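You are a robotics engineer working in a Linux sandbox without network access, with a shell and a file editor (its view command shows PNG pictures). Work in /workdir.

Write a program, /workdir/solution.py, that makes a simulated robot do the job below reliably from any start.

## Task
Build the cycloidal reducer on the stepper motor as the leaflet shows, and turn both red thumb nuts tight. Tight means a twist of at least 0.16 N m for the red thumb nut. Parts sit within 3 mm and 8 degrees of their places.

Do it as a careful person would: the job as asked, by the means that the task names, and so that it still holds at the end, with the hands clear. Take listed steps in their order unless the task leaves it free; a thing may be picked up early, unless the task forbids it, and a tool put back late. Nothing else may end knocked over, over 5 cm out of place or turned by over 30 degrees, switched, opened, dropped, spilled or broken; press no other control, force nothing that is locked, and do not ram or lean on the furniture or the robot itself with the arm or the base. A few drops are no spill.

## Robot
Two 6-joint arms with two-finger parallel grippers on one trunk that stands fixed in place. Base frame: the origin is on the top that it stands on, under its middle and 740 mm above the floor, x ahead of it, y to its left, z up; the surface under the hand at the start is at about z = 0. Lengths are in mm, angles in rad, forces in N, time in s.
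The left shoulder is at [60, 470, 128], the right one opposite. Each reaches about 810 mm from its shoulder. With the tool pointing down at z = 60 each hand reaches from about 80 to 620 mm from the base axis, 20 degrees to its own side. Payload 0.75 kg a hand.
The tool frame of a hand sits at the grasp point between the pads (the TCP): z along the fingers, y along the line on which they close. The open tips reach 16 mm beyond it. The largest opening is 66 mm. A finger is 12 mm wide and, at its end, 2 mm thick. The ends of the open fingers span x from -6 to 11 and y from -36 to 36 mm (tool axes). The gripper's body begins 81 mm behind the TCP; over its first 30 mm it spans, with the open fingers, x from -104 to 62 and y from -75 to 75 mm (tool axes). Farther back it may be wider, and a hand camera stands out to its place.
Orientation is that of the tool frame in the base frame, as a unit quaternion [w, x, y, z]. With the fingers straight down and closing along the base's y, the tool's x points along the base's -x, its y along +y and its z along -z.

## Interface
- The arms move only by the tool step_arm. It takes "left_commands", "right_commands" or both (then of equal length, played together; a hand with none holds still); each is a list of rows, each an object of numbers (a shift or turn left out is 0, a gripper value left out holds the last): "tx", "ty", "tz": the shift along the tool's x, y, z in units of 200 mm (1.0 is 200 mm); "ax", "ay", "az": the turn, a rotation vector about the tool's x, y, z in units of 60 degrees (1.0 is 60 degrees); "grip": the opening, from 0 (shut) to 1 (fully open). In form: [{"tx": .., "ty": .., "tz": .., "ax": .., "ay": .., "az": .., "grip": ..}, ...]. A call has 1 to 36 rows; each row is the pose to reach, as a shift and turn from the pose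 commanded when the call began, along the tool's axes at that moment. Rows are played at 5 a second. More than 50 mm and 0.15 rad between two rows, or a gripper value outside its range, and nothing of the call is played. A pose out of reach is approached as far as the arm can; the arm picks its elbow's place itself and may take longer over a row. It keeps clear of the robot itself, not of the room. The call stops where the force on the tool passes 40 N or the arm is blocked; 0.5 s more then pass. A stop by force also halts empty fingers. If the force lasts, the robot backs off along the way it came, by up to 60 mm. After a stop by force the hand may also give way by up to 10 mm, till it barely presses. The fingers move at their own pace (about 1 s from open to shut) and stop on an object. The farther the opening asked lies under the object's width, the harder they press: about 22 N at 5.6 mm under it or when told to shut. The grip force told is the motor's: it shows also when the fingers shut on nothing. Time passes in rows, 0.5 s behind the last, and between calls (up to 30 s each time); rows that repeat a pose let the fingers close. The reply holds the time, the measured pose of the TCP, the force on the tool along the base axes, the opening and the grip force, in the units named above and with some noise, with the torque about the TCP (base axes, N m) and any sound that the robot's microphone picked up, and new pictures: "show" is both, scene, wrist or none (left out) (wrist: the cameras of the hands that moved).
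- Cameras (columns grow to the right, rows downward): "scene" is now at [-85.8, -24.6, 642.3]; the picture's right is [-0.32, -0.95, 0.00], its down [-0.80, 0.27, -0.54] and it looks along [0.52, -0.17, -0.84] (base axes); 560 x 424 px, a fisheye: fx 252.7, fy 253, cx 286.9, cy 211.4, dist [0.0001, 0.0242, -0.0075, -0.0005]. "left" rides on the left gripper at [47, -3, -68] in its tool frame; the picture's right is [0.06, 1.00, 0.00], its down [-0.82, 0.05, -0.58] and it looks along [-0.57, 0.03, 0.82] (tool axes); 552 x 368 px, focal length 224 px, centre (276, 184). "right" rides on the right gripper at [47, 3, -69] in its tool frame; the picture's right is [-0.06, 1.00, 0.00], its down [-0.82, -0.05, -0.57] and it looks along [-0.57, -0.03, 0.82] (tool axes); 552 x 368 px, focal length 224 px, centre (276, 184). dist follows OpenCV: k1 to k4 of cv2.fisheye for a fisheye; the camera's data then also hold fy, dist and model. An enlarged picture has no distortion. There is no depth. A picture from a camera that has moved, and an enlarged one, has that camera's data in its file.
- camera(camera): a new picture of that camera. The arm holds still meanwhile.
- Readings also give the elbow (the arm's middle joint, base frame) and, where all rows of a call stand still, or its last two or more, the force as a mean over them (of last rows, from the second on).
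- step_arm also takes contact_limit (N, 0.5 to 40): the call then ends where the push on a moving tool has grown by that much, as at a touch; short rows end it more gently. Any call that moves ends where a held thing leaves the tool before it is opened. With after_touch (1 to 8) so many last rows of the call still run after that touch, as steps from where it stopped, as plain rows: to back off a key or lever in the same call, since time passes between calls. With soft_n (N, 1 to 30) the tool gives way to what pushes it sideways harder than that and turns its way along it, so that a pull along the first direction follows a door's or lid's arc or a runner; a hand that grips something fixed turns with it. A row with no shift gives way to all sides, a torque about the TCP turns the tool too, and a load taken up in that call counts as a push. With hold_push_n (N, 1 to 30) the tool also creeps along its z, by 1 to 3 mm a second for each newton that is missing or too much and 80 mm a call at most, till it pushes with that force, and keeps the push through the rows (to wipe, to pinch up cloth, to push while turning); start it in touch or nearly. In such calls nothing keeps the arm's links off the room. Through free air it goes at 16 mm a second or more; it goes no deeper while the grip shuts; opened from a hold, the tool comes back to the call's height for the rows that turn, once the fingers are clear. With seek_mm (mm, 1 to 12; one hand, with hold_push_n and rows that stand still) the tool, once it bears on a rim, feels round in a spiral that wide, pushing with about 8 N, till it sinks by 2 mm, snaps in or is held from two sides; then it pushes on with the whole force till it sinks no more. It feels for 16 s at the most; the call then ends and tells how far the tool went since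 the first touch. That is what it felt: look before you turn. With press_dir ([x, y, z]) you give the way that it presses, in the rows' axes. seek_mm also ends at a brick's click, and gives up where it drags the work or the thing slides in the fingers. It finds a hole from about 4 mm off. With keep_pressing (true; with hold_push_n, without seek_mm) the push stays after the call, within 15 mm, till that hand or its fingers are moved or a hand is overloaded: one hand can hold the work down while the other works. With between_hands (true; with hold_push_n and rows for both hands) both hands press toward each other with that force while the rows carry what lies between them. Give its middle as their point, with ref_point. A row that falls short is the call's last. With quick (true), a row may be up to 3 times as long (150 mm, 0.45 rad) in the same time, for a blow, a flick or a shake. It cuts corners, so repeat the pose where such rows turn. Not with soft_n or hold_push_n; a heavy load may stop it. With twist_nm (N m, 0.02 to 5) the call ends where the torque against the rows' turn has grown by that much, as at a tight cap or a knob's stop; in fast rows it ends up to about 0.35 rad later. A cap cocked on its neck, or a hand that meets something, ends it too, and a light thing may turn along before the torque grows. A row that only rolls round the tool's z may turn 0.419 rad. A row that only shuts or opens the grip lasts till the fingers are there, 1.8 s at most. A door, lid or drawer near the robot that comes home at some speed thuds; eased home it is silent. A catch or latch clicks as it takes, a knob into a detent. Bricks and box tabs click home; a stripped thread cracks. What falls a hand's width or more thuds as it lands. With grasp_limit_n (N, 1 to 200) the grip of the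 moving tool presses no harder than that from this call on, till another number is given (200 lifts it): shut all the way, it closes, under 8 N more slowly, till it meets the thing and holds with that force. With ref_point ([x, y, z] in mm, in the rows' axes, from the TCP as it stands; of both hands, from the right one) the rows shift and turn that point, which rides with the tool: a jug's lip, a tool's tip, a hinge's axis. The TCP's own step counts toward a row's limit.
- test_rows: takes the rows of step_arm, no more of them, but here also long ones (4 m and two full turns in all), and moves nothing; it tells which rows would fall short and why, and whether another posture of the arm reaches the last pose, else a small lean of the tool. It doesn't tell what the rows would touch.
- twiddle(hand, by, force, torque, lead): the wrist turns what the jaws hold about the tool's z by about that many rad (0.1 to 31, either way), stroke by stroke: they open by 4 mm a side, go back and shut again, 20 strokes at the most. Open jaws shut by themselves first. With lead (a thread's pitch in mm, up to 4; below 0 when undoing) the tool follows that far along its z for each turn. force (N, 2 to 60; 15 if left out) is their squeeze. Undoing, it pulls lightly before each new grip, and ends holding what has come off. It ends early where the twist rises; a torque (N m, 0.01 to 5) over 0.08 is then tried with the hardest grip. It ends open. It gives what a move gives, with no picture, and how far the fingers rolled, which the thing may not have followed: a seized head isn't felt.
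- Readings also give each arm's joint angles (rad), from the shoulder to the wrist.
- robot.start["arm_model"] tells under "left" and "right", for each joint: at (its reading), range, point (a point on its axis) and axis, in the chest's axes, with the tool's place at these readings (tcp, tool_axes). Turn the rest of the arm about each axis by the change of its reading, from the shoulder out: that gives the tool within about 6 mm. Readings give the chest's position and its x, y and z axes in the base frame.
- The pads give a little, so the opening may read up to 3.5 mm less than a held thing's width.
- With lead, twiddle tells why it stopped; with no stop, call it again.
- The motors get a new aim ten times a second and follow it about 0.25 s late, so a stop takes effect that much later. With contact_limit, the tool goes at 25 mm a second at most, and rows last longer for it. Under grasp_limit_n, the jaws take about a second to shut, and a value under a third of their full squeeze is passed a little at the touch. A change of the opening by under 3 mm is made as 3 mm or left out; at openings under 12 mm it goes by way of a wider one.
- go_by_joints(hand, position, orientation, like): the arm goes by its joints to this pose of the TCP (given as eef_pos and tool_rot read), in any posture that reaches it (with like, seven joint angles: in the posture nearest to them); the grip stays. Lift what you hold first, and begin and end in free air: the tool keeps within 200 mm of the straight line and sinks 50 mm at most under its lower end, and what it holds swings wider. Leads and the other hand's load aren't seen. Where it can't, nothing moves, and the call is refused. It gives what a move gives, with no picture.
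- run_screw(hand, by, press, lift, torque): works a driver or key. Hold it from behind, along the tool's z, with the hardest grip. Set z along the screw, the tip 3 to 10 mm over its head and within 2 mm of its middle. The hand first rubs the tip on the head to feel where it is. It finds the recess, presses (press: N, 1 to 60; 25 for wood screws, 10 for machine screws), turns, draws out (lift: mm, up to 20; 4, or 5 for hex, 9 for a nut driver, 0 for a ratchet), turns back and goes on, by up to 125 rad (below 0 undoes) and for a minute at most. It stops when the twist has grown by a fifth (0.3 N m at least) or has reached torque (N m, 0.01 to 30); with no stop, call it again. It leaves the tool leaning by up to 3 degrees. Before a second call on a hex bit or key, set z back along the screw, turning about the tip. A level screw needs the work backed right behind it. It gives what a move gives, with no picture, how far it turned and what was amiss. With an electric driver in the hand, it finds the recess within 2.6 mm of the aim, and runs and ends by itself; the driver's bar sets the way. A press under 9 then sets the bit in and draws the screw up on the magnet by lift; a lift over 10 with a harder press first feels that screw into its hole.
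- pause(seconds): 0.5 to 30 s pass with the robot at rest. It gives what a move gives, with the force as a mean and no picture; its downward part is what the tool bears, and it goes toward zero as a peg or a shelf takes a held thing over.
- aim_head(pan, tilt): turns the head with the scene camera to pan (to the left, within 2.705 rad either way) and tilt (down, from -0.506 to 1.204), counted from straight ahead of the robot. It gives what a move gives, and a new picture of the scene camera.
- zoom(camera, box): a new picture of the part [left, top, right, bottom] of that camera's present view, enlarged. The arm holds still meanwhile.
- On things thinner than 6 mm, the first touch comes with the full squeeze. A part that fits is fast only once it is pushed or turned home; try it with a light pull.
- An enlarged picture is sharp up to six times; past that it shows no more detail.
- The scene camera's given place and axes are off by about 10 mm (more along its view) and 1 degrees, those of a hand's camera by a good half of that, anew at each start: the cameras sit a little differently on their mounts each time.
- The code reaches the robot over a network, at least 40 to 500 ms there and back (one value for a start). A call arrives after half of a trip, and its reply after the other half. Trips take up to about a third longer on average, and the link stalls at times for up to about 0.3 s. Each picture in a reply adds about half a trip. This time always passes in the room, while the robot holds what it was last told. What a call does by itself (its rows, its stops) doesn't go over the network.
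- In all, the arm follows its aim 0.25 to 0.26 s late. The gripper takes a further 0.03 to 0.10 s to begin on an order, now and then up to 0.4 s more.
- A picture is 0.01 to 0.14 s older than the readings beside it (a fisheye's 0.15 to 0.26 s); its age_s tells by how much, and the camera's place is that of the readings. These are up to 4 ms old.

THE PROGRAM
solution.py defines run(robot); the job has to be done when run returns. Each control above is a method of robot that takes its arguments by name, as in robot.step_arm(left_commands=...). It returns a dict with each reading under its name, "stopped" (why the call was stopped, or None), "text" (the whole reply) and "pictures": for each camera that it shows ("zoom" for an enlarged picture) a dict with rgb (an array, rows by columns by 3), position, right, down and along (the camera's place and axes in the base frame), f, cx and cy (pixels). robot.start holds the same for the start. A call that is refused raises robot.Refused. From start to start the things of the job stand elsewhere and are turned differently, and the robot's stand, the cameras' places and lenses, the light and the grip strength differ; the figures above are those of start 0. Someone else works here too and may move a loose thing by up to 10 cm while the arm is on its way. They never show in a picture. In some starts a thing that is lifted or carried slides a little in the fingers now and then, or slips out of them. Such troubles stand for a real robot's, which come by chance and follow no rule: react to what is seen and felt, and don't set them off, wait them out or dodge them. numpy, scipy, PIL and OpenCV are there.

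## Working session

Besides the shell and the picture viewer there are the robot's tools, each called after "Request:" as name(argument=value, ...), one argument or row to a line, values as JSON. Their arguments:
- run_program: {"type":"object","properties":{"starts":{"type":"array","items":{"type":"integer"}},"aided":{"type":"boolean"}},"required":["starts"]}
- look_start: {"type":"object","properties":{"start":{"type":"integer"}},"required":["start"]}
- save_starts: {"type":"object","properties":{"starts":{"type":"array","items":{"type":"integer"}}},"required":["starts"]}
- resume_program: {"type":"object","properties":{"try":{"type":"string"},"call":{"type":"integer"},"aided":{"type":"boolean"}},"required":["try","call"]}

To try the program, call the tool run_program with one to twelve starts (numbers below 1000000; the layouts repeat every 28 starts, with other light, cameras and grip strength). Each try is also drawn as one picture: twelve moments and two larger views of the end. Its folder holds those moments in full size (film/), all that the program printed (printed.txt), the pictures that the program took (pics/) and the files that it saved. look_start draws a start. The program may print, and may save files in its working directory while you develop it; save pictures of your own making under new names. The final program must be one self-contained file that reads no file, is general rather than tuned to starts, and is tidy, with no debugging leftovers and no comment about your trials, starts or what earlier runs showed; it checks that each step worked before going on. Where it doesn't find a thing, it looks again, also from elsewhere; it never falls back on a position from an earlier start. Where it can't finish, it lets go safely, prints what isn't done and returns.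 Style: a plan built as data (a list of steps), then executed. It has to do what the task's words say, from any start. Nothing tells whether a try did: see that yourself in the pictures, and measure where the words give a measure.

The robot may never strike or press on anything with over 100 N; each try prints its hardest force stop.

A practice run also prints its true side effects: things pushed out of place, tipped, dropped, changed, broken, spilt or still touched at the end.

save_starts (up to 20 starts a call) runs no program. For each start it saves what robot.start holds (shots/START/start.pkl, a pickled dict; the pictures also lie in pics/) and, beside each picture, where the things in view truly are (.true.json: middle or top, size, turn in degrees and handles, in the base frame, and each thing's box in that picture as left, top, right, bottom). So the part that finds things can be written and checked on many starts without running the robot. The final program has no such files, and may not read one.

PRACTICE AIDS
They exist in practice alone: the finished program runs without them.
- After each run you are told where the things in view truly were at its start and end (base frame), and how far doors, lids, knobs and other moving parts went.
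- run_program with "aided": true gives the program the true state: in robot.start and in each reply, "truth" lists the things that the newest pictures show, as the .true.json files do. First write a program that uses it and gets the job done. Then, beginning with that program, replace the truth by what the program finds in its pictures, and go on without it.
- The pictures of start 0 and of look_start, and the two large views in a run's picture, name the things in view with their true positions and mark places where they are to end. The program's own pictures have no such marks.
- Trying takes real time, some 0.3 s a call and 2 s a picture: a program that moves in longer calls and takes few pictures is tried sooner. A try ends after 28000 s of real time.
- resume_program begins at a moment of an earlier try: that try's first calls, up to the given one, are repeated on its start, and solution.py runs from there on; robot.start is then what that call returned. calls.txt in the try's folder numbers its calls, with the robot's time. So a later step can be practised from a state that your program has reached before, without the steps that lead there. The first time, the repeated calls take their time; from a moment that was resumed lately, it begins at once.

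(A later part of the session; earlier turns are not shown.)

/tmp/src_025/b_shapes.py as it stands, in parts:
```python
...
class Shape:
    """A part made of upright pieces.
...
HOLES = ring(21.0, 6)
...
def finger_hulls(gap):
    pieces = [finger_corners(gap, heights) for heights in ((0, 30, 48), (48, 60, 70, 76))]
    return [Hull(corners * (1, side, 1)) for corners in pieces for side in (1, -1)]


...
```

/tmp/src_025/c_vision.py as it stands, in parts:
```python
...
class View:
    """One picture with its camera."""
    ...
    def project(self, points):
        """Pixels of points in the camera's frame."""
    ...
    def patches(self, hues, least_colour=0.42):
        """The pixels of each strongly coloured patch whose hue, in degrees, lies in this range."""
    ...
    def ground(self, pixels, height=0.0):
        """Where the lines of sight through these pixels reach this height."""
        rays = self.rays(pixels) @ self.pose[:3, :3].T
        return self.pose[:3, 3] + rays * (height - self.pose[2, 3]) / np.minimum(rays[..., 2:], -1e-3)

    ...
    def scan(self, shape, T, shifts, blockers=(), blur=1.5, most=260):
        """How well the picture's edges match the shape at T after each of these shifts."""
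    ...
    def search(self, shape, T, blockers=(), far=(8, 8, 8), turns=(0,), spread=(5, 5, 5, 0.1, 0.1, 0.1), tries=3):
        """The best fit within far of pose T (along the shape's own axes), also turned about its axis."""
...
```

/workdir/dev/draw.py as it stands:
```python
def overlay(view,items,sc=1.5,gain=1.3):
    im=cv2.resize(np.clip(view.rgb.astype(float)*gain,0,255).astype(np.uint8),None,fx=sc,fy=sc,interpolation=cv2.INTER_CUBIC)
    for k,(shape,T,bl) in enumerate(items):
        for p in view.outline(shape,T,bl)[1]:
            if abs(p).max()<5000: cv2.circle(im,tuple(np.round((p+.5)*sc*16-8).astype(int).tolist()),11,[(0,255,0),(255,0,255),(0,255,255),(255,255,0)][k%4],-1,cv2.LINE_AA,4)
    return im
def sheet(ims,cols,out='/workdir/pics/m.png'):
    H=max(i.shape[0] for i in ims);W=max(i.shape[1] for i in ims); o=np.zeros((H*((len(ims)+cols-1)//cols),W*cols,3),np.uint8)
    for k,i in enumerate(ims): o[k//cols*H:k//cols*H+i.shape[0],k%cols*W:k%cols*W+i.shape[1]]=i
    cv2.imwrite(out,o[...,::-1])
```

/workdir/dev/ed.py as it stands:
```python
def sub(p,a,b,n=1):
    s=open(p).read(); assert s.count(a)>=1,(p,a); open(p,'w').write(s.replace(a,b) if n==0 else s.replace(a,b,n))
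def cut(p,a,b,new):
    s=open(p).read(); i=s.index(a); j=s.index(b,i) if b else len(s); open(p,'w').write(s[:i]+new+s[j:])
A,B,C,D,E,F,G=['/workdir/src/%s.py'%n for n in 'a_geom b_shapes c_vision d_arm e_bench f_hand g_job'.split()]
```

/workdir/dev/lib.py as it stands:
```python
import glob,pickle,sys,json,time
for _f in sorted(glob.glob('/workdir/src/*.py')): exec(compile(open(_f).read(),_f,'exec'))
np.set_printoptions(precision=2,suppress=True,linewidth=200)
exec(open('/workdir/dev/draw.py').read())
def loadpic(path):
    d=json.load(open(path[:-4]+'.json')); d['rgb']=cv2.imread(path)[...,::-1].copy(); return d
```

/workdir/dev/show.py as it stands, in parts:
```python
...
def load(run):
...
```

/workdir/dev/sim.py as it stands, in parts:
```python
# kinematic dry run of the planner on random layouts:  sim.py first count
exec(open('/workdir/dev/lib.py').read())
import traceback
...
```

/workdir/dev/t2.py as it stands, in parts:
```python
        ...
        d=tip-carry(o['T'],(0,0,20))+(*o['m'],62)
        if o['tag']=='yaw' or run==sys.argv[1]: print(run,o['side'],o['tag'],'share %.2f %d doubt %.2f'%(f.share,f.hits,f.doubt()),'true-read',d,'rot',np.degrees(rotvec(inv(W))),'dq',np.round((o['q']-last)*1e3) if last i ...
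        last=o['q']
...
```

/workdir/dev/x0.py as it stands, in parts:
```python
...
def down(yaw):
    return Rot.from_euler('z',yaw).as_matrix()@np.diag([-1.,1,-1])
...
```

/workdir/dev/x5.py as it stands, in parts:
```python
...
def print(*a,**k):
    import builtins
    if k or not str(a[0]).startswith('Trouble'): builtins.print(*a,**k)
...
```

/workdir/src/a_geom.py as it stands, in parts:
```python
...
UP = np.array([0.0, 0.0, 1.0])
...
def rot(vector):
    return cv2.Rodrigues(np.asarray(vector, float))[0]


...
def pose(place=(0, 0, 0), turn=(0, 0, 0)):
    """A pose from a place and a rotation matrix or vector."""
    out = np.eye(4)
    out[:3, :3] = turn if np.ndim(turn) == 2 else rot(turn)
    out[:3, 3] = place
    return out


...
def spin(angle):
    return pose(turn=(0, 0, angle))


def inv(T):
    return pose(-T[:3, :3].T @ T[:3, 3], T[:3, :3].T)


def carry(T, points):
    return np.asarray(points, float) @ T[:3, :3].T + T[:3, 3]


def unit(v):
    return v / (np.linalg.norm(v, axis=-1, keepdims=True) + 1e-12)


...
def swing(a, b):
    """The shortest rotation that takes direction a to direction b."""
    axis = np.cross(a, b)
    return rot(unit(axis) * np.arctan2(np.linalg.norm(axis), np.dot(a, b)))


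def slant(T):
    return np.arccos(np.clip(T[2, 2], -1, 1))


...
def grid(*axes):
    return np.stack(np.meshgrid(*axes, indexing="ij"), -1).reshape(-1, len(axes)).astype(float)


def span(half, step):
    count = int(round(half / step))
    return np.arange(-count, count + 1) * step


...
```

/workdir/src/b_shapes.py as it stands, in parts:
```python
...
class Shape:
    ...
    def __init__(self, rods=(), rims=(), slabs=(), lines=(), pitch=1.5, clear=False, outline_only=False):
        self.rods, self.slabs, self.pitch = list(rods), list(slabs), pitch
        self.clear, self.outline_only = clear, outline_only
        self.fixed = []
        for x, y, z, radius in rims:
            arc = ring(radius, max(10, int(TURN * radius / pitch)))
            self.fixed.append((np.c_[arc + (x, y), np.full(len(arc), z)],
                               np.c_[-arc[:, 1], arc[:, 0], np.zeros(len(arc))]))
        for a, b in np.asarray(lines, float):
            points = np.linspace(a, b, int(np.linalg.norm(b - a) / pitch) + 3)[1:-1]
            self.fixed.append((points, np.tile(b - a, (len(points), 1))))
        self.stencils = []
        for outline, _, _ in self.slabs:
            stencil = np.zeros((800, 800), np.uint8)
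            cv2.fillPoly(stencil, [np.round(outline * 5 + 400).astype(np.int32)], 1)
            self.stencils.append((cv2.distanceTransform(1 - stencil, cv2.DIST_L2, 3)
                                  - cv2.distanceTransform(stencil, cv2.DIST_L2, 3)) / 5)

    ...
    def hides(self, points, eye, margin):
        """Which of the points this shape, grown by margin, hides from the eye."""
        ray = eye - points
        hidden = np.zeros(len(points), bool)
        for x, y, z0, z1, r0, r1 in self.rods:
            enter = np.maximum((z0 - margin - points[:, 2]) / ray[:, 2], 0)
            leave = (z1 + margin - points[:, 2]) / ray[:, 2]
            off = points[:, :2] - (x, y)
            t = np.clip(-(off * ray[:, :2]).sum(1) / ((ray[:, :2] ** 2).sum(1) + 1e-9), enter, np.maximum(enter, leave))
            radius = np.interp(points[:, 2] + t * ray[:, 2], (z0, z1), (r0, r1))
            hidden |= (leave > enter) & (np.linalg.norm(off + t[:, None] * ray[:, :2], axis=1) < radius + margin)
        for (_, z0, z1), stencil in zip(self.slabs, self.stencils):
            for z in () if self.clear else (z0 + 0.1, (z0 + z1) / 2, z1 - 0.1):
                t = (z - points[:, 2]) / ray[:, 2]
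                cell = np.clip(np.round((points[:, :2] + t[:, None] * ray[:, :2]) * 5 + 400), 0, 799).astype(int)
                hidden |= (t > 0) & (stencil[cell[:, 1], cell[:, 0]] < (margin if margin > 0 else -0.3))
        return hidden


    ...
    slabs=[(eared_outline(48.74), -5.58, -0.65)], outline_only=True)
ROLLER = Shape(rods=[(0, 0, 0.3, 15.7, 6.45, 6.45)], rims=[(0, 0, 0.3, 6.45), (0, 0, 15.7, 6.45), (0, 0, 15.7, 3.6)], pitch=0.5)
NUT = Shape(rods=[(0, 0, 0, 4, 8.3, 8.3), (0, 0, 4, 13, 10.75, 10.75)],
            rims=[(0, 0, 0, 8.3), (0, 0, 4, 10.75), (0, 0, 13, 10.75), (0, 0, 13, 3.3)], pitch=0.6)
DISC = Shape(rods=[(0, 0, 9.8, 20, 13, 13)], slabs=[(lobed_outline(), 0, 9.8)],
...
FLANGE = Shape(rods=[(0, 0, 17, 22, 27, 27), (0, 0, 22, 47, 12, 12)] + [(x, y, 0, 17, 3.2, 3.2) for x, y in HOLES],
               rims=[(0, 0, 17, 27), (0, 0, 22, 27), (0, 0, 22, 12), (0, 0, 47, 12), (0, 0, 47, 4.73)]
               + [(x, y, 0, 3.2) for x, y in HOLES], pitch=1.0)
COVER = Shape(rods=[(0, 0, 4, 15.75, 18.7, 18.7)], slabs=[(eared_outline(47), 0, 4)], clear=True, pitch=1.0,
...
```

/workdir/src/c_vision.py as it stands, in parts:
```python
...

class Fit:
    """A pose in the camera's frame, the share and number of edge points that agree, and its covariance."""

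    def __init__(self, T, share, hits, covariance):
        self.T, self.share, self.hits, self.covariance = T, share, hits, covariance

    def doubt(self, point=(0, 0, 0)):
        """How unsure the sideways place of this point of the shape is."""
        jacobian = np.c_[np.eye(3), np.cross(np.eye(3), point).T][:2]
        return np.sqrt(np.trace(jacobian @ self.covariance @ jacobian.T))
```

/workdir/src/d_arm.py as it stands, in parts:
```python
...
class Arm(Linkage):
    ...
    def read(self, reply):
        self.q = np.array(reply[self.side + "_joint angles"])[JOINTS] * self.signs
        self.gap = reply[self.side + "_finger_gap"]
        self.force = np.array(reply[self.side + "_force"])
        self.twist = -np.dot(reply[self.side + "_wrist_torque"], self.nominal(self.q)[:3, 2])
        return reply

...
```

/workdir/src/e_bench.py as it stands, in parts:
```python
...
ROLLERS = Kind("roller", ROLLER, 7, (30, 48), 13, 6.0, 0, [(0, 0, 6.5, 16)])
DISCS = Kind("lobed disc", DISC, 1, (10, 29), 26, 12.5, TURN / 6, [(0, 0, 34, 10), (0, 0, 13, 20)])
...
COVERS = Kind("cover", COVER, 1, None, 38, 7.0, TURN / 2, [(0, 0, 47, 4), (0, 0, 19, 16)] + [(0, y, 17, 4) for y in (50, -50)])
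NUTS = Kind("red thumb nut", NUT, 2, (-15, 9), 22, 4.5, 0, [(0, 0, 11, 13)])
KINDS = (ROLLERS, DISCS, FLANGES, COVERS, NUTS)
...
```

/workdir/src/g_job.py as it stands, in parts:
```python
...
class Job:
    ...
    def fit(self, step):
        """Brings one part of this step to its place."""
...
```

```bash
cd /workdir && python3 - <<'E'
import glob,re,numpy as np
np.set_printoptions(precision=2,suppress=True,linewidth=200)
S={}
for f in sorted(glob.glob('runs/02[3-6]*/log.txt')+glob.glob('runs/03*/log.txt')):
    k=None
    for l in open(f):
        w=l.split()
        if len(w)>3 and w[2]=='choice': k=w[3]
        if len(w)>3 and w[2]=='seat':
            v=np.array(re.search(r'seat \[(.*?)\]',l).group(1).split(),float); S.setdefault(k,[]).append((np.hypot(*v[:2]),v[2]))
for k,v in S.items():
    v=np.array(v); print(k,len(v),'lat',np.sort(v[:,0])[[len(v)//2,-8,-7,-6,-5,-4,-3,-2,-1]],'z',np.percentile(v[:,1],[0,5,25,50,75,95,100]))
v=np.array(S['red']); print(v[np.argsort(v[:,0])][-12:].T)
E
awk -F'[][]' '$2>=336 && $2<=352' runs/033_start30/log.txt | cut -c1-170; awk -F'[][]' '$2>=280 && $2<=312' runs/033_start37/log.txt | grep -v motor | cut -c1-190
```

```text
lobed 24 lat [0.51 0.78 0.85 0.85 0.85 0.9  0.99 1.03 1.04] z [-0.85 -0.82 -0.54 -0.28  0.49  1.6   3.52]
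output 23 lat [0.55 0.7  0.71 0.78 0.84 0.85 0.88 0.92 1.11] z [-1.21 -1.13 -0.96 -0.83 -0.58  0.1   1.46]
cover 29 lat [0.9  1.07 1.12 1.13 1.22 1.27 1.29 1.48 1.8 ] z [ 0.17  0.25  0.53  0.94  2.   23.1  23.4 ]
red 47 lat [0.43 0.78 0.85 0.86 0.87 1.1  1.38 1.45 9.13] z [-2.02 -1.2  -0.71 -0.46 -0.29  0.08  0.26]
roller 161 lat [ 0.55  0.89  0.89  0.89  0.9   0.96  0.96  0.97 11.96] z [-1.15 -0.87 -0.47 -0.2   0.28  0.88  2.22]
[[ 0.61  0.66  0.69  0.76  0.78  0.85  0.86  0.87  1.1   1.38  1.45  9.13]
 [-0.88 -0.83 -0.77 -1.15 -0.85 -1.22 -1.03 -0.81 -1.09 -2.02 -1.95  0.26]]
[337] r grasp [ 2.88  0.02 19.76] F [1.6 1.8 5. ] gap 20.9
[339] r load 0.95 171 f223 d [-0.61  0.29 -0.42] [ 0.17  0.15 -0.  ] sd [0.15 0.12 0.22] in-hand [ 2.21  0.08 20.18] axis [ 0.25 -0.15] 
[341] r motor 0.76 211 f223 d [-0.09 -0.19  0.12] [-0.1  -0.02 -0.07] sd [0.05 0.09 0.18] T:l60/0 T:o57/0
[341] r load 0.82 146 f223 d [-0.11  0.08 -0.32] [-0.28 -0.07  0.  ] sd [0.17 0.12 0.24] in-hand [ 2.07  0.07 20.5 ] axis [ 0.04 -0.36] 
[344] r motor 0.79 193 f223 d [ 0.14 -0.35 -0.03] [-0.05 -0.01  0.01] sd [0.05 0.09 0.17] T:l60/0 T:o57/0
[344] r load 0.79 141 f223 d [-0.05  0.04 -0.05] [0.08 0.01 0.  ] sd [0.16 0.12 0.23] in-hand [ 2.01  0.06 20.55] axis [ 0.09 -0.3 ] 
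[344] r gate [ 0.03 -0.76  2.86] [ 0.04  0.1  -0.35] F [-5.  -8.5 -1.9] gap 20.9
[345] r feel 0 [ 0.41  2.43 -0.99] F [-0.7 -3.7  0.2] gap 19.1
[346] r motor 0.79 184 f223 d [-0.5  -0.1  -0.16] [-0.06  0.14  0.13] sd [0.05 0.1  0.19] T:l60/0 T:o57/0
[346] r load 0.36 69 f223 d [-4.67  1.91 -1.19] [0.3  0.13 0.  ] sd [0.41 0.35 1.19] in-hand [-2.98  0.76 21.73] axis [ 0.35 -0.1 ] 
[346] r load 0.90 178 f223 d [ 0.03 -0.04 -0.01] [-0.25 -0.19  0.  ] sd [0.17 0.14 0.24] in-hand [-7.7   0.31 20.82] axis [ 2.41 -0.91] 
[346] r seat [-6.64  6.27  0.26] F [-0.7 -3.7  0.2] gap 19.1
[348] r motor 0.76 229 f223 d [-0.14 -0.18 -0.29] [-0.1   0.   -0.06] sd [0.05 0.06 0.14] T:l60/0 T:o57/0
[348] r load 0.90 180 f223 d [-0.04  0.03 -0.03] [ 0.06  0.03 -0.  ] sd [0.17 0.14 0.24] in-hand [-7.75  0.3  20.86] axis [ 2.47 -0.87] 
[350] r motor 0.78 200 f223 d [0.22 0.39 0.34] [-0.03  0.07 -0.07] sd [0.06 0.1  0.18] T:l60/0 T:o57/0
[350] r load 0.89 179 f223 d [ 0.06 -0.08  0.09] [-0.2  -0.27  0.  ] sd [0.17 0.14 0.24] in-hand [-7.65  0.34 20.77] axis [ 2.13 -0.91] 
[350] r gate [ 0.14 -0.19  2.22] [-0.21 -0.09 -0.09] F [5.2 9.4 0.2] gap 19.1
[351] r feel 0 [-1.19 -0.41 -2.49] F [0.4 1.1 8.1] gap 19.1
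[352] r motor 0.79 193 f223 d [-0.32 -0.07  0.3 ] [-0.04  0.02  0.02] sd [0.05 0.1  0.17] T:l60/0 T:o57/0
[352] r load 0.96 195 f223 d [-0.07  0.06  0.06] [ 0.21 -0.13 -0.  ] sd [0.17 0.14 0.23] in-hand [-7.74  0.32 20.7 ] axis [ 2.12 -0.66] 
[352] r seat [-0.75  0.43 -1.03] F [0.4 1.1 8.1] gap 19.1
[281] r grasp [ 1.53  0.01 27.58] F [0.4 1.9 4.4] gap 24.7
[286] r grasp [ 1.91  0.02 27.58] F [-2.1 -5.3  1.2] gap 24.7
[291] r grasp [ 2.56 -0.04 29.38] F [ 0.8  5.3 -0.2] gap 23.2
[294] r load 0.83 261 f529 d [ 0.6  -0.42 -0.19] [ 0.1   0.17 -0.01] sd [0.03 0.03 0.05] in-hand [ 1.85 -0.2  29.57] axis [-0.35  0.16] T:l9/0
[297] r load 0.88 288 f534 d [-0.24  0.14 -5.35] [0.58 1.44 0.07] sd [0.03 0.03 0.06] in-hand [ 2.16 -0.18 34.91] axis [-1.91  0.17] T:l-60/1
[300] r load 0.82 268 f553 d [0.05 0.08 0.1 ] [0.38 0.28 0.  ] sd [0.03 0.03 0.05] in-hand [ 2.14 -0.08 34.81] axis [-2.31 -0.08] T:l-60/0
[300] r gate [ 0.53 -1.36  3.51] [ 0.57  0.26 -0.39] F [ 7.7 16.6  2.2] gap 23.2
[301] r feel 0 [-0.95 -0.23 -3.79] F [-1.6 -4.   1. ] gap 23.2
[302] r gate [ 1.3  -1.13  1.58] [ 0.03  0.23 -0.22] F [ 7.6 16.3  2. ] gap 23.2
[303] r feel 0 [-2.7  -0.82 -1.28] F [0.6 0.6 7.2] gap 23.2
[304] r feel 1 [-2.64  0.75 -2.8 ] F [-1.  -0.1  7.6] gap 23.2
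[304] r gate [-1.91  1.97  0.19] [-0.38  0.58  0.64] F [-1.  -0.1  7.6] gap 23.2
[305] r feel 0 [-0.4   0.23 -2.48] F [0.2 2.2 5.3] gap 23.2
[308] r load 0.88 266 f553 d [-1.67  1.43  0.45] [4.31 4.87 0.11] sd [0.04 0.04 0.06] in-hand [ 4.21  0.61 34.27] axis [-8.42 -2.19] T:l-60/7
[308] r seat [-0.03  0.28  3.52] F [ 5.7 14.7  3. ] gap 23.2
[311] r load 0.80 263 f563 d [0.01 0.05 0.17] [ 0.26  0.13 -0.02] sd [0.03 0.03 0.05] in-hand [ 4.19  0.65 34.1 ] axis [-8.64 -2.38] T:l-59/7
```

```bash
cd /workdir && cat dev/x8.py; cat dev/draw.py; python3 - <<'E'
import pickle
for s in (9,3):
    S=pickle.load(open('/workdir/runs/028_start%d/shots.pkl'%s,'rb')); print(len(S),type(S[0]), S[0].keys() if isinstance(S[0],dict) else [type(x) for x in S[0]])
E
```

```text
def run(robot):
    robot=Spy(robot); job=Job(robot); job.carry_out(PLAN[:2]); b=job.bench; rng=np.random.default_rng(1); SHOTS=[]
    def tr(kind,near):
        return min((t for t in LOG[-1][2]['truth'] if t['name']==kind.name),key=lambda t:np.linalg.norm(np.array(t['centre'])[:2]-near[:2]),default=None)
    try:
        for i,part in enumerate(list(b.parts)):
            kind=part.kind
            picks=[(job.pick_merit(h,part,yaw,0),h,yaw) for h in job.hands for yaw in kind.square(part.pose,np.arange(24)*TURN/24)]
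            picks=[p for p in picks if p[0] is not None]
            if not picks: continue
            _,hand,yaw=max(picks,key=lambda p:p[0])
            try:
                job.take_turn(hand); hand.pick(part,yaw,0.0)
                h=(40,110,80)[i%3]; spot,T=next((s,T) for s in job.free_spots(part) for T in [job.stance(hand,part,hand.grasp,s,0)[1]] if T is not None)
                d=ring(20,7)[i%7]; hand.travel(pose((*-d,h))@T@inv(hand.grasp))
                hand.opening=kind.width+8; hand.part=None
                hand.follow([hand.posture(pose((*2*d,0))@hand.here())[0]],22.0); r=robot.pause(seconds=1.5); part.pose=spot; hand.park(); robot.camera(camera='scene')
                t=tr(kind,spot[:3,3]); print(kind.name,h,spot[:2,3],t and (np.array(t['centre'])-spot[:3,3],t['tilt']))
                part.pose=pose((*t['centre'][:2],0))
                for k in range(2):
                    hand.travel(downward((*t['centre'][:2],kind.height+55),np.arctan2(t['centre'][1]-hand.shoulder[1],t['centre'][0]-hand.shoulder[0])+1.6*k-0.8))
                    v=hand.look(); tt=tr(kind,part.pose[:3,3]); z=View(robot.zoom(camera=hand.side,box=v.box(np.array(t['centre'])+grid(*[(-kind.radius-6,kind.radius+6)]*3),1.5))['pictures']['zoom']); z.pose=v.pose@inv(v.given)@z.given
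                    SHOTS.append(dict(kind=kind.name,truth=tt,pic=v.picture,pose=v.pose,zpic=z.picture,zpose=z.pose,tool=hand.here(),gap=hand.gap))
            except Trouble as e: print(kind.name,e); job.let_go()
        job.let_go(); v=View(robot.camera(camera='scene')['pictures']['scene']); v.pose=job.head_error@v.given; job.survey(v); note('world')
    except Exception:
        import traceback; print(traceback.format_exc()[-400:])
    pickle.dump(SHOTS,open('shots.pkl','wb')); save()
def overlay(view,items,sc=1.5,gain=1.3):
    im=cv2.resize(np.clip(view.rgb.astype(float)*gain,0,255).astype(np.uint8),None,fx=sc,fy=sc,interpolation=cv2.INTER_CUBIC)
    for k,(shape,T,bl) in enumerate(items):
        for p in view.outline(shape,T,bl)[1]:
            if abs(p).max()<5000: cv2.circle(im,tuple(np.round((p+.5)*sc*16-8).astype(int).tolist()),11,[(0,255,0),(255,0,255),(0,255,255),(255,255,0)][k%4],-1,cv2.LINE_AA,4)
    return im
def sheet(ims,cols,out='/workdir/pics/m.png'):
    H=max(i.shape[0] for i in ims);W=max(i.shape[1] for i in ims); o=np.zeros((H*((len(ims)+cols-1)//cols),W*cols,3),np.uint8)
    for k,i in enumerate(ims): o[k//cols*H:k//cols*H+i.shape[0],k%cols*W:k%cols*W+i.shape[1]]=i
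    cv2.imwrite(out,o[...,::-1])
22 <class 'dict'> dict_keys(['kind', 'truth', 'pic', 'pose', 'zpic', 'zpose', 'tool', 'gap'])
22 <class 'dict'> dict_keys(['kind', 'truth', 'pic', 'pose', 'zpic', 'zpose', 'tool', 'gap'])
```

```bash
cd /workdir && cp -r src /tmp/src_before_recovery && cat > /tmp/e2.py <<'E'
exec(open('/workdir/dev/ed.py').read())
# shapes
sub(B,'''            enter = np.maximum((z0 - margin - points[:, 2]) / ray[:, 2], 0)
            leave = (z1 + margin - points[:, 2]) / ray[:, 2]
''','''            enter, leave = np.sort([(z - points[:, 2]) / ray[:, 2] for z in (z0 - margin, z1 + margin)], 0).clip(0, 1)
''')
sub(B,"enter, np.maximum(enter, leave))","enter, leave)")
sub(B,"        ray = eye - points\n        hidden","        ray = eye - points + 1e-9\n        hidden")
sub(B,'''        self.stencils = []
''','''        self.corners = np.vstack([points for points, _ in self.fixed]
                                 + [np.c_[outline, np.full(len(outline), z)] for outline, *levels in slabs for z in levels])
        self.stencils = []
''')
sub(B,"rims=[(0, 0, 0.3, 6.45), (0, 0, 15.7, 6.45), (0, 0, 15.7, 3.6)], pitch=0.5)","rims=[(0, 0, z, r) for z in (0.3, 15.7) for r in (6.45, 3.6)], pitch=0.5)")
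sub(B,"rims=[(0, 0, 0, 8.3), (0, 0, 4, 10.75),","rims=[(0, 0, 0, 3.3), (0, 0, 0, 8.3), (0, 0, 4, 10.75),")
sub(B,"(0, 0, 47, 4.73)]\n               + [(x, y, 0, 3.2) for x, y in HOLES]","(0, 0, 47, 4.73), (0, 0, 17, 4.73)]\n               + [(x, y, 0, 3.2) for x, y in HOLES]")
sub(A,'''def span(half''','''def sphere(count):
    """Directions spread evenly, from straight up to straight down."""
    z, angles = np.linspace(1, -1, count), np.arange(count) * np.pi * (3 - np.sqrt(5))
    return np.c_[np.sqrt(1 - z * z) * np.cos(angles), np.sqrt(1 - z * z) * np.sin(angles), z]


def span(half''')
sub(A,'''    axis = np.cross(a, b)
    return rot(unit(axis) * np.arctan2(np.linalg.norm(axis), np.dot(a, b)))''','''    axis = np.cross(a, b) + (1e-9, 0, 0)
    return rot(unit(axis) * np.arctan2(np.linalg.norm(axis), np.dot(a, b)))''')
sub(C,'''

class Fit:''','''
    def rummage(self, shape, starts, size, blockers):
        """The best fit near any of these rough poses of a shape that is about size across."""
        shifts = grid(span(0.4, 0.05), span(0.4, 0.05), [0]) * size @ swing(UP, unit(starts[0][:3, 3])).T
        pixels = size * self.f / starts[0][2, 3]
        scans = [(self.scan(shape, T, shifts, blur=round(1 + pixels / 40), most=90), T) for T in starts]
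        scans.sort(key=lambda scan: -scan[0].max())
        fits = [self.fit(shape, pose(shifts[scores.argmax()]) @ T, blockers, (size / 3,) * 3 + (0.3,) * 3,
                         reaches=(*np.linspace(3 + pixels / 12, 4, 5), 3, 2.5, 2, 2)) for scores, T in scans[:16]]
        return max(fits, key=lambda fit: fit.hits * fit.share ** 2)


class Fit:''')
E
python3 /tmp/e2.py; cat > dev/t32.py <<'E'
exec(open('/workdir/dev/lib.py').read())
ims=[]
for s in (9,3):
  for S in pickle.load(open('/workdir/runs/028_start%d/shots.pkl'%s,'rb')):
    kind=[k for k in KINDS if k.name==S['kind']][0]; t=S['truth']
    if kind in (DISCS,COVERS) and len(sys.argv)<2: continue
    v=View(S['zpic']); v.pose=S['zpose']; cam=inv(v.pose); t0=time.time()
    v0=View(S['pic']); v0.pose=S['pose']
    if kind.hues:
        ps=v0.patches(kind.hues); c=[v0.ground(p.mean(0),kind.height/2) for p in ps]; c=min(c,key=lambda c:np.linalg.norm(c-t['centre']))
    else: c=np.array(t['centre'],float)
    eye=v.pose[:3,3]; starts=[]
    for d in sphere(120)[:{ROLLERS:62,DISCS:20,COVERS:20}.get(kind,120)]:
        for turn in np.arange(0,kind.period or .1,.27):
            T=pose(turn=swing(UP,d))@spin(turn)@pose(-kind.middle); h=-carry(T,kind.shape.corners)[:,2].min()
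            starts.append(cam@pose(eye+(c-eye)*(h-eye[2])/(c[2]-eye[2]))@T)
    size=np.hypot(2*kind.radius,kind.height); bl=[(h,cam@S['tool'],1.) for h in finger_hulls(S['gap'])]
    f=v.rummage(kind.shape,starts,size,bl); T=v.pose@f.T
    print(s,kind.name[:3],'tilt',t['tilt'],'found %.0f'%np.degrees(slant(T)),'share %.2f %d'%(f.share,f.hits),carry(T,kind.middle)-t['centre'],'low %.1f'%carry(T,kind.shape.corners)[:,2].min(),'%.1fs'%(time.time()-t0))
    ims.append(cv2.resize(overlay(v,[(kind.shape,f.T,bl)],1.0),None,fx=.5,fy=.5,interpolation=cv2.INTER_AREA))
sheet(ims,6)
E
python3 dev/t32.py
```

```text
9 rol tilt 0 found 1 share 0.86 195 [-1.75  1.61  0.42] low 0.6 0.3s
9 rol tilt 0 found 1 share 0.92 207 [-1.    1.98  0.12] low 0.3 0.3s
9 rol tilt 0 found 1 share 0.79 179 [ 0.14  6.18 -0.42] low -0.2 0.3s
9 rol tilt 0 found 1 share 0.86 194 [ 1.09  7.07 -1.6 ] low -1.4 0.4s
9 rol tilt 90 found 89 share 0.82 187 [-0.23  6.08  1.93] low 1.3 0.4s
9 rol tilt 90 found 90 share 0.80 184 [0.88 6.33 1.7 ] low 1.2 0.4s
9 rol tilt 90 found 90 share 0.82 187 [-0.34  4.13  2.87] low 2.4 0.4s
9 rol tilt 90 found 88 share 0.66 152 [-1.31  3.48  3.23] low 2.5 0.3s
9 rol tilt 90 found 89 share 0.70 161 [-0.27  3.08  2.66] low 2.0 0.3s
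9 rol tilt 90 found 89 share 0.76 174 [-1.41  2.66  2.57] low 2.0 0.3s
9 rol tilt 0 found 1 share 0.85 194 [ 0.77  6.69 -0.42] low -0.2 0.3s
9 rol tilt 0 found 2 share 0.71 161 [ 0.83  7.35 -1.5 ] low -1.4 0.3s
9 red tilt 180 found 178 share 0.47 154 [-1.17  3.27  0.02] low 0.1 0.4s
9 red tilt 180 found 1 share 0.57 129 [-0.8   2.83 -3.  ] low -2.6 0.4s
9 rol tilt 0 found 1 share 0.86 195 [ 1.47  6.41 -0.09] low 0.1 0.3s
9 rol tilt 0 found 1 share 0.76 173 [ 0.92  7.54 -0.16] low 0.0 0.3s
9 red tilt 180 found 178 share 0.56 182 [ 1.26  6.29 -0.74] low -0.6 0.5s
9 red tilt 180 found 1 share 0.64 147 [ 1.22  6.16 -3.39] low -3.1 0.4s
3 rol tilt 0 found 1 share 0.80 178 [ 7.43 -7.85 -2.02] low -1.8 0.3s
3 rol tilt 0 found 1 share 0.90 204 [ 7.71 -7.48 -0.89] low -0.7 0.3s
3 rol tilt 0 found 1 share 0.84 183 [ 7.59 -8.53 -2.63] low -2.5 0.3s
3 rol tilt 0 found 0 share 0.93 211 [ 7.9  -8.49  0.48] low 0.7 0.3s
3 rol tilt 90 found 71 share 0.69 156 [ 2.59 -7.07 -0.19] low -2.8 0.4s
3 rol tilt 90 found 91 share 0.81 186 [ 4.82 -7.46  2.63] low 2.1 0.3s
3 rol tilt 0 found 1 share 0.73 159 [ 9.21 -8.36 -2.2 ] low -2.1 0.3s
3 rol tilt 0 found 1 share 0.87 199 [ 9.69 -8.45 -1.16] low -0.9 0.3s
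3 out tilt 120 found 120 share 0.71 439 [ 9.06 -8.71 -0.6 ] low -1.2 1.8s
3 out tilt 120 found 164 share 0.28 159 [ 6.74 -7.49 -4.7 ] low -8.6 1.8s
3 rol tilt 0 found 1 share 0.92 208 [ 4.86 -8.47 -1.74] low -1.5 0.3s
3 rol tilt 0 found 14 share 0.82 170 [ 4.46 -5.85 -2.58] low -3.6 0.3s
3 rol tilt 0 found 1 share 0.82 179 [  5.83 -11.23  -1.58] low -1.4 0.3s
3 rol tilt 0 found 3 share 0.76 148 [  5.87 -11.4   -1.94] low -2.0 0.3s
3 red tilt 0 found 2 share 0.62 143 [ 4.36 -8.24 -0.07] low 0.2 0.4s
3 red tilt 0 found 1 share 0.60 135 [ 4.49 -8.93 -1.03] low -0.7 0.5s
3 red tilt 0 found 1 share 0.59 133 [ 4.6  -9.59 -0.48] low -0.2 0.4s
3 red tilt 0 found 4 share 0.61 127 [ 4.72 -9.7  -1.75] low -1.8 0.5s
```

View /workdir/pics/m.png

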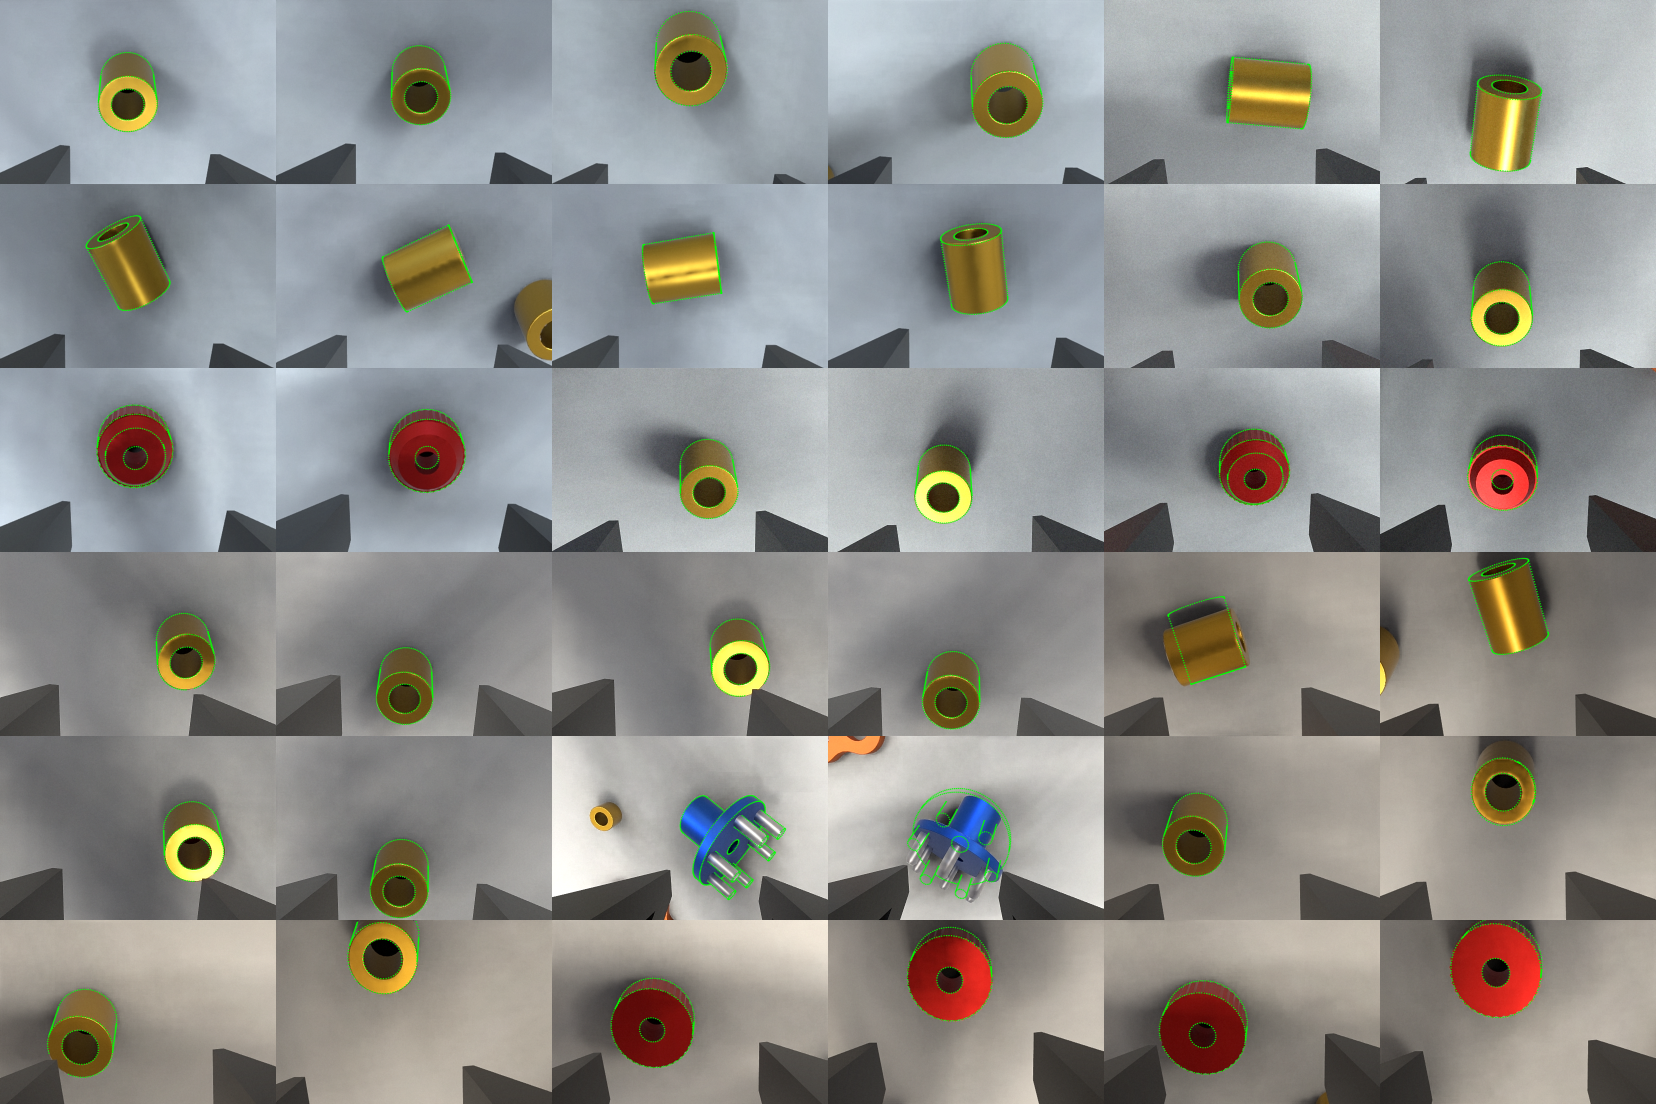

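```bash
cd /workdir && cat > dev/t33.py <<'E'
exec(open('/workdir/dev/lib.py').read())
ims=[]
def nut(r0,r1,z1=4,R=10.6): return Shape(rods=[(0,0,0,z1,r0,r1),(0,0,z1,13,R,R)],rims=[(0,0,0,3.3),(0,0,0,r0),(0,0,z1,R),(0,0,13,R),(0,0,13,3.3)],pitch=.6)
for s in (9,3):
  for S in pickle.load(open('/workdir/runs/028_start%d/shots.pkl'%s,'rb')):
    if 'nut' not in S['kind']: continue
    v=View(S['zpic']); v.pose=S['zpose']; cam=inv(v.pose); t=S['truth']
    v0=View(S['pic']); v0.pose=S['pose']; c=min([v0.ground(p.mean(0),6.5) for p in v0.patches(NUTS.hues)],key=lambda c:np.linalg.norm(c-t['centre']))
    T=cam@pose(c,(np.radians(t['tilt']),0,0))@pose((0,0,-6.5)); sh=nut(7,10)
    f=v.search(sh,T,far=(3,3,3),spread=(3,3,2,.01,.01,.01)); p=v.project(carry(f.T,(0,0,6.5))).astype(int)
    print(f.share,(v.pose@f.T)[2,3])
    for it in ([],[(sh,f.T,[])]):
        im=overlay(v,it,2.0,1.6); im=cv2.copyMakeBorder(im,250,250,250,250,0); ims.append(im[2*p[1]+30:2*p[1]+470,2*p[0]+50:2*p[0]+450])
sheet(ims[:12],4)
E
python3 dev/t33.py
```

```text
0.47076258 13.978536521395213
0.4719348 15.985746963704273
0.5305311 15.226936185253493
0.60456103 15.193589012283383
0.6035242 1.5498105499789574
0.5970752 0.2718400303758415
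0.56578946 0.2795185954639976
0.5930334 0.48977979333085386
```

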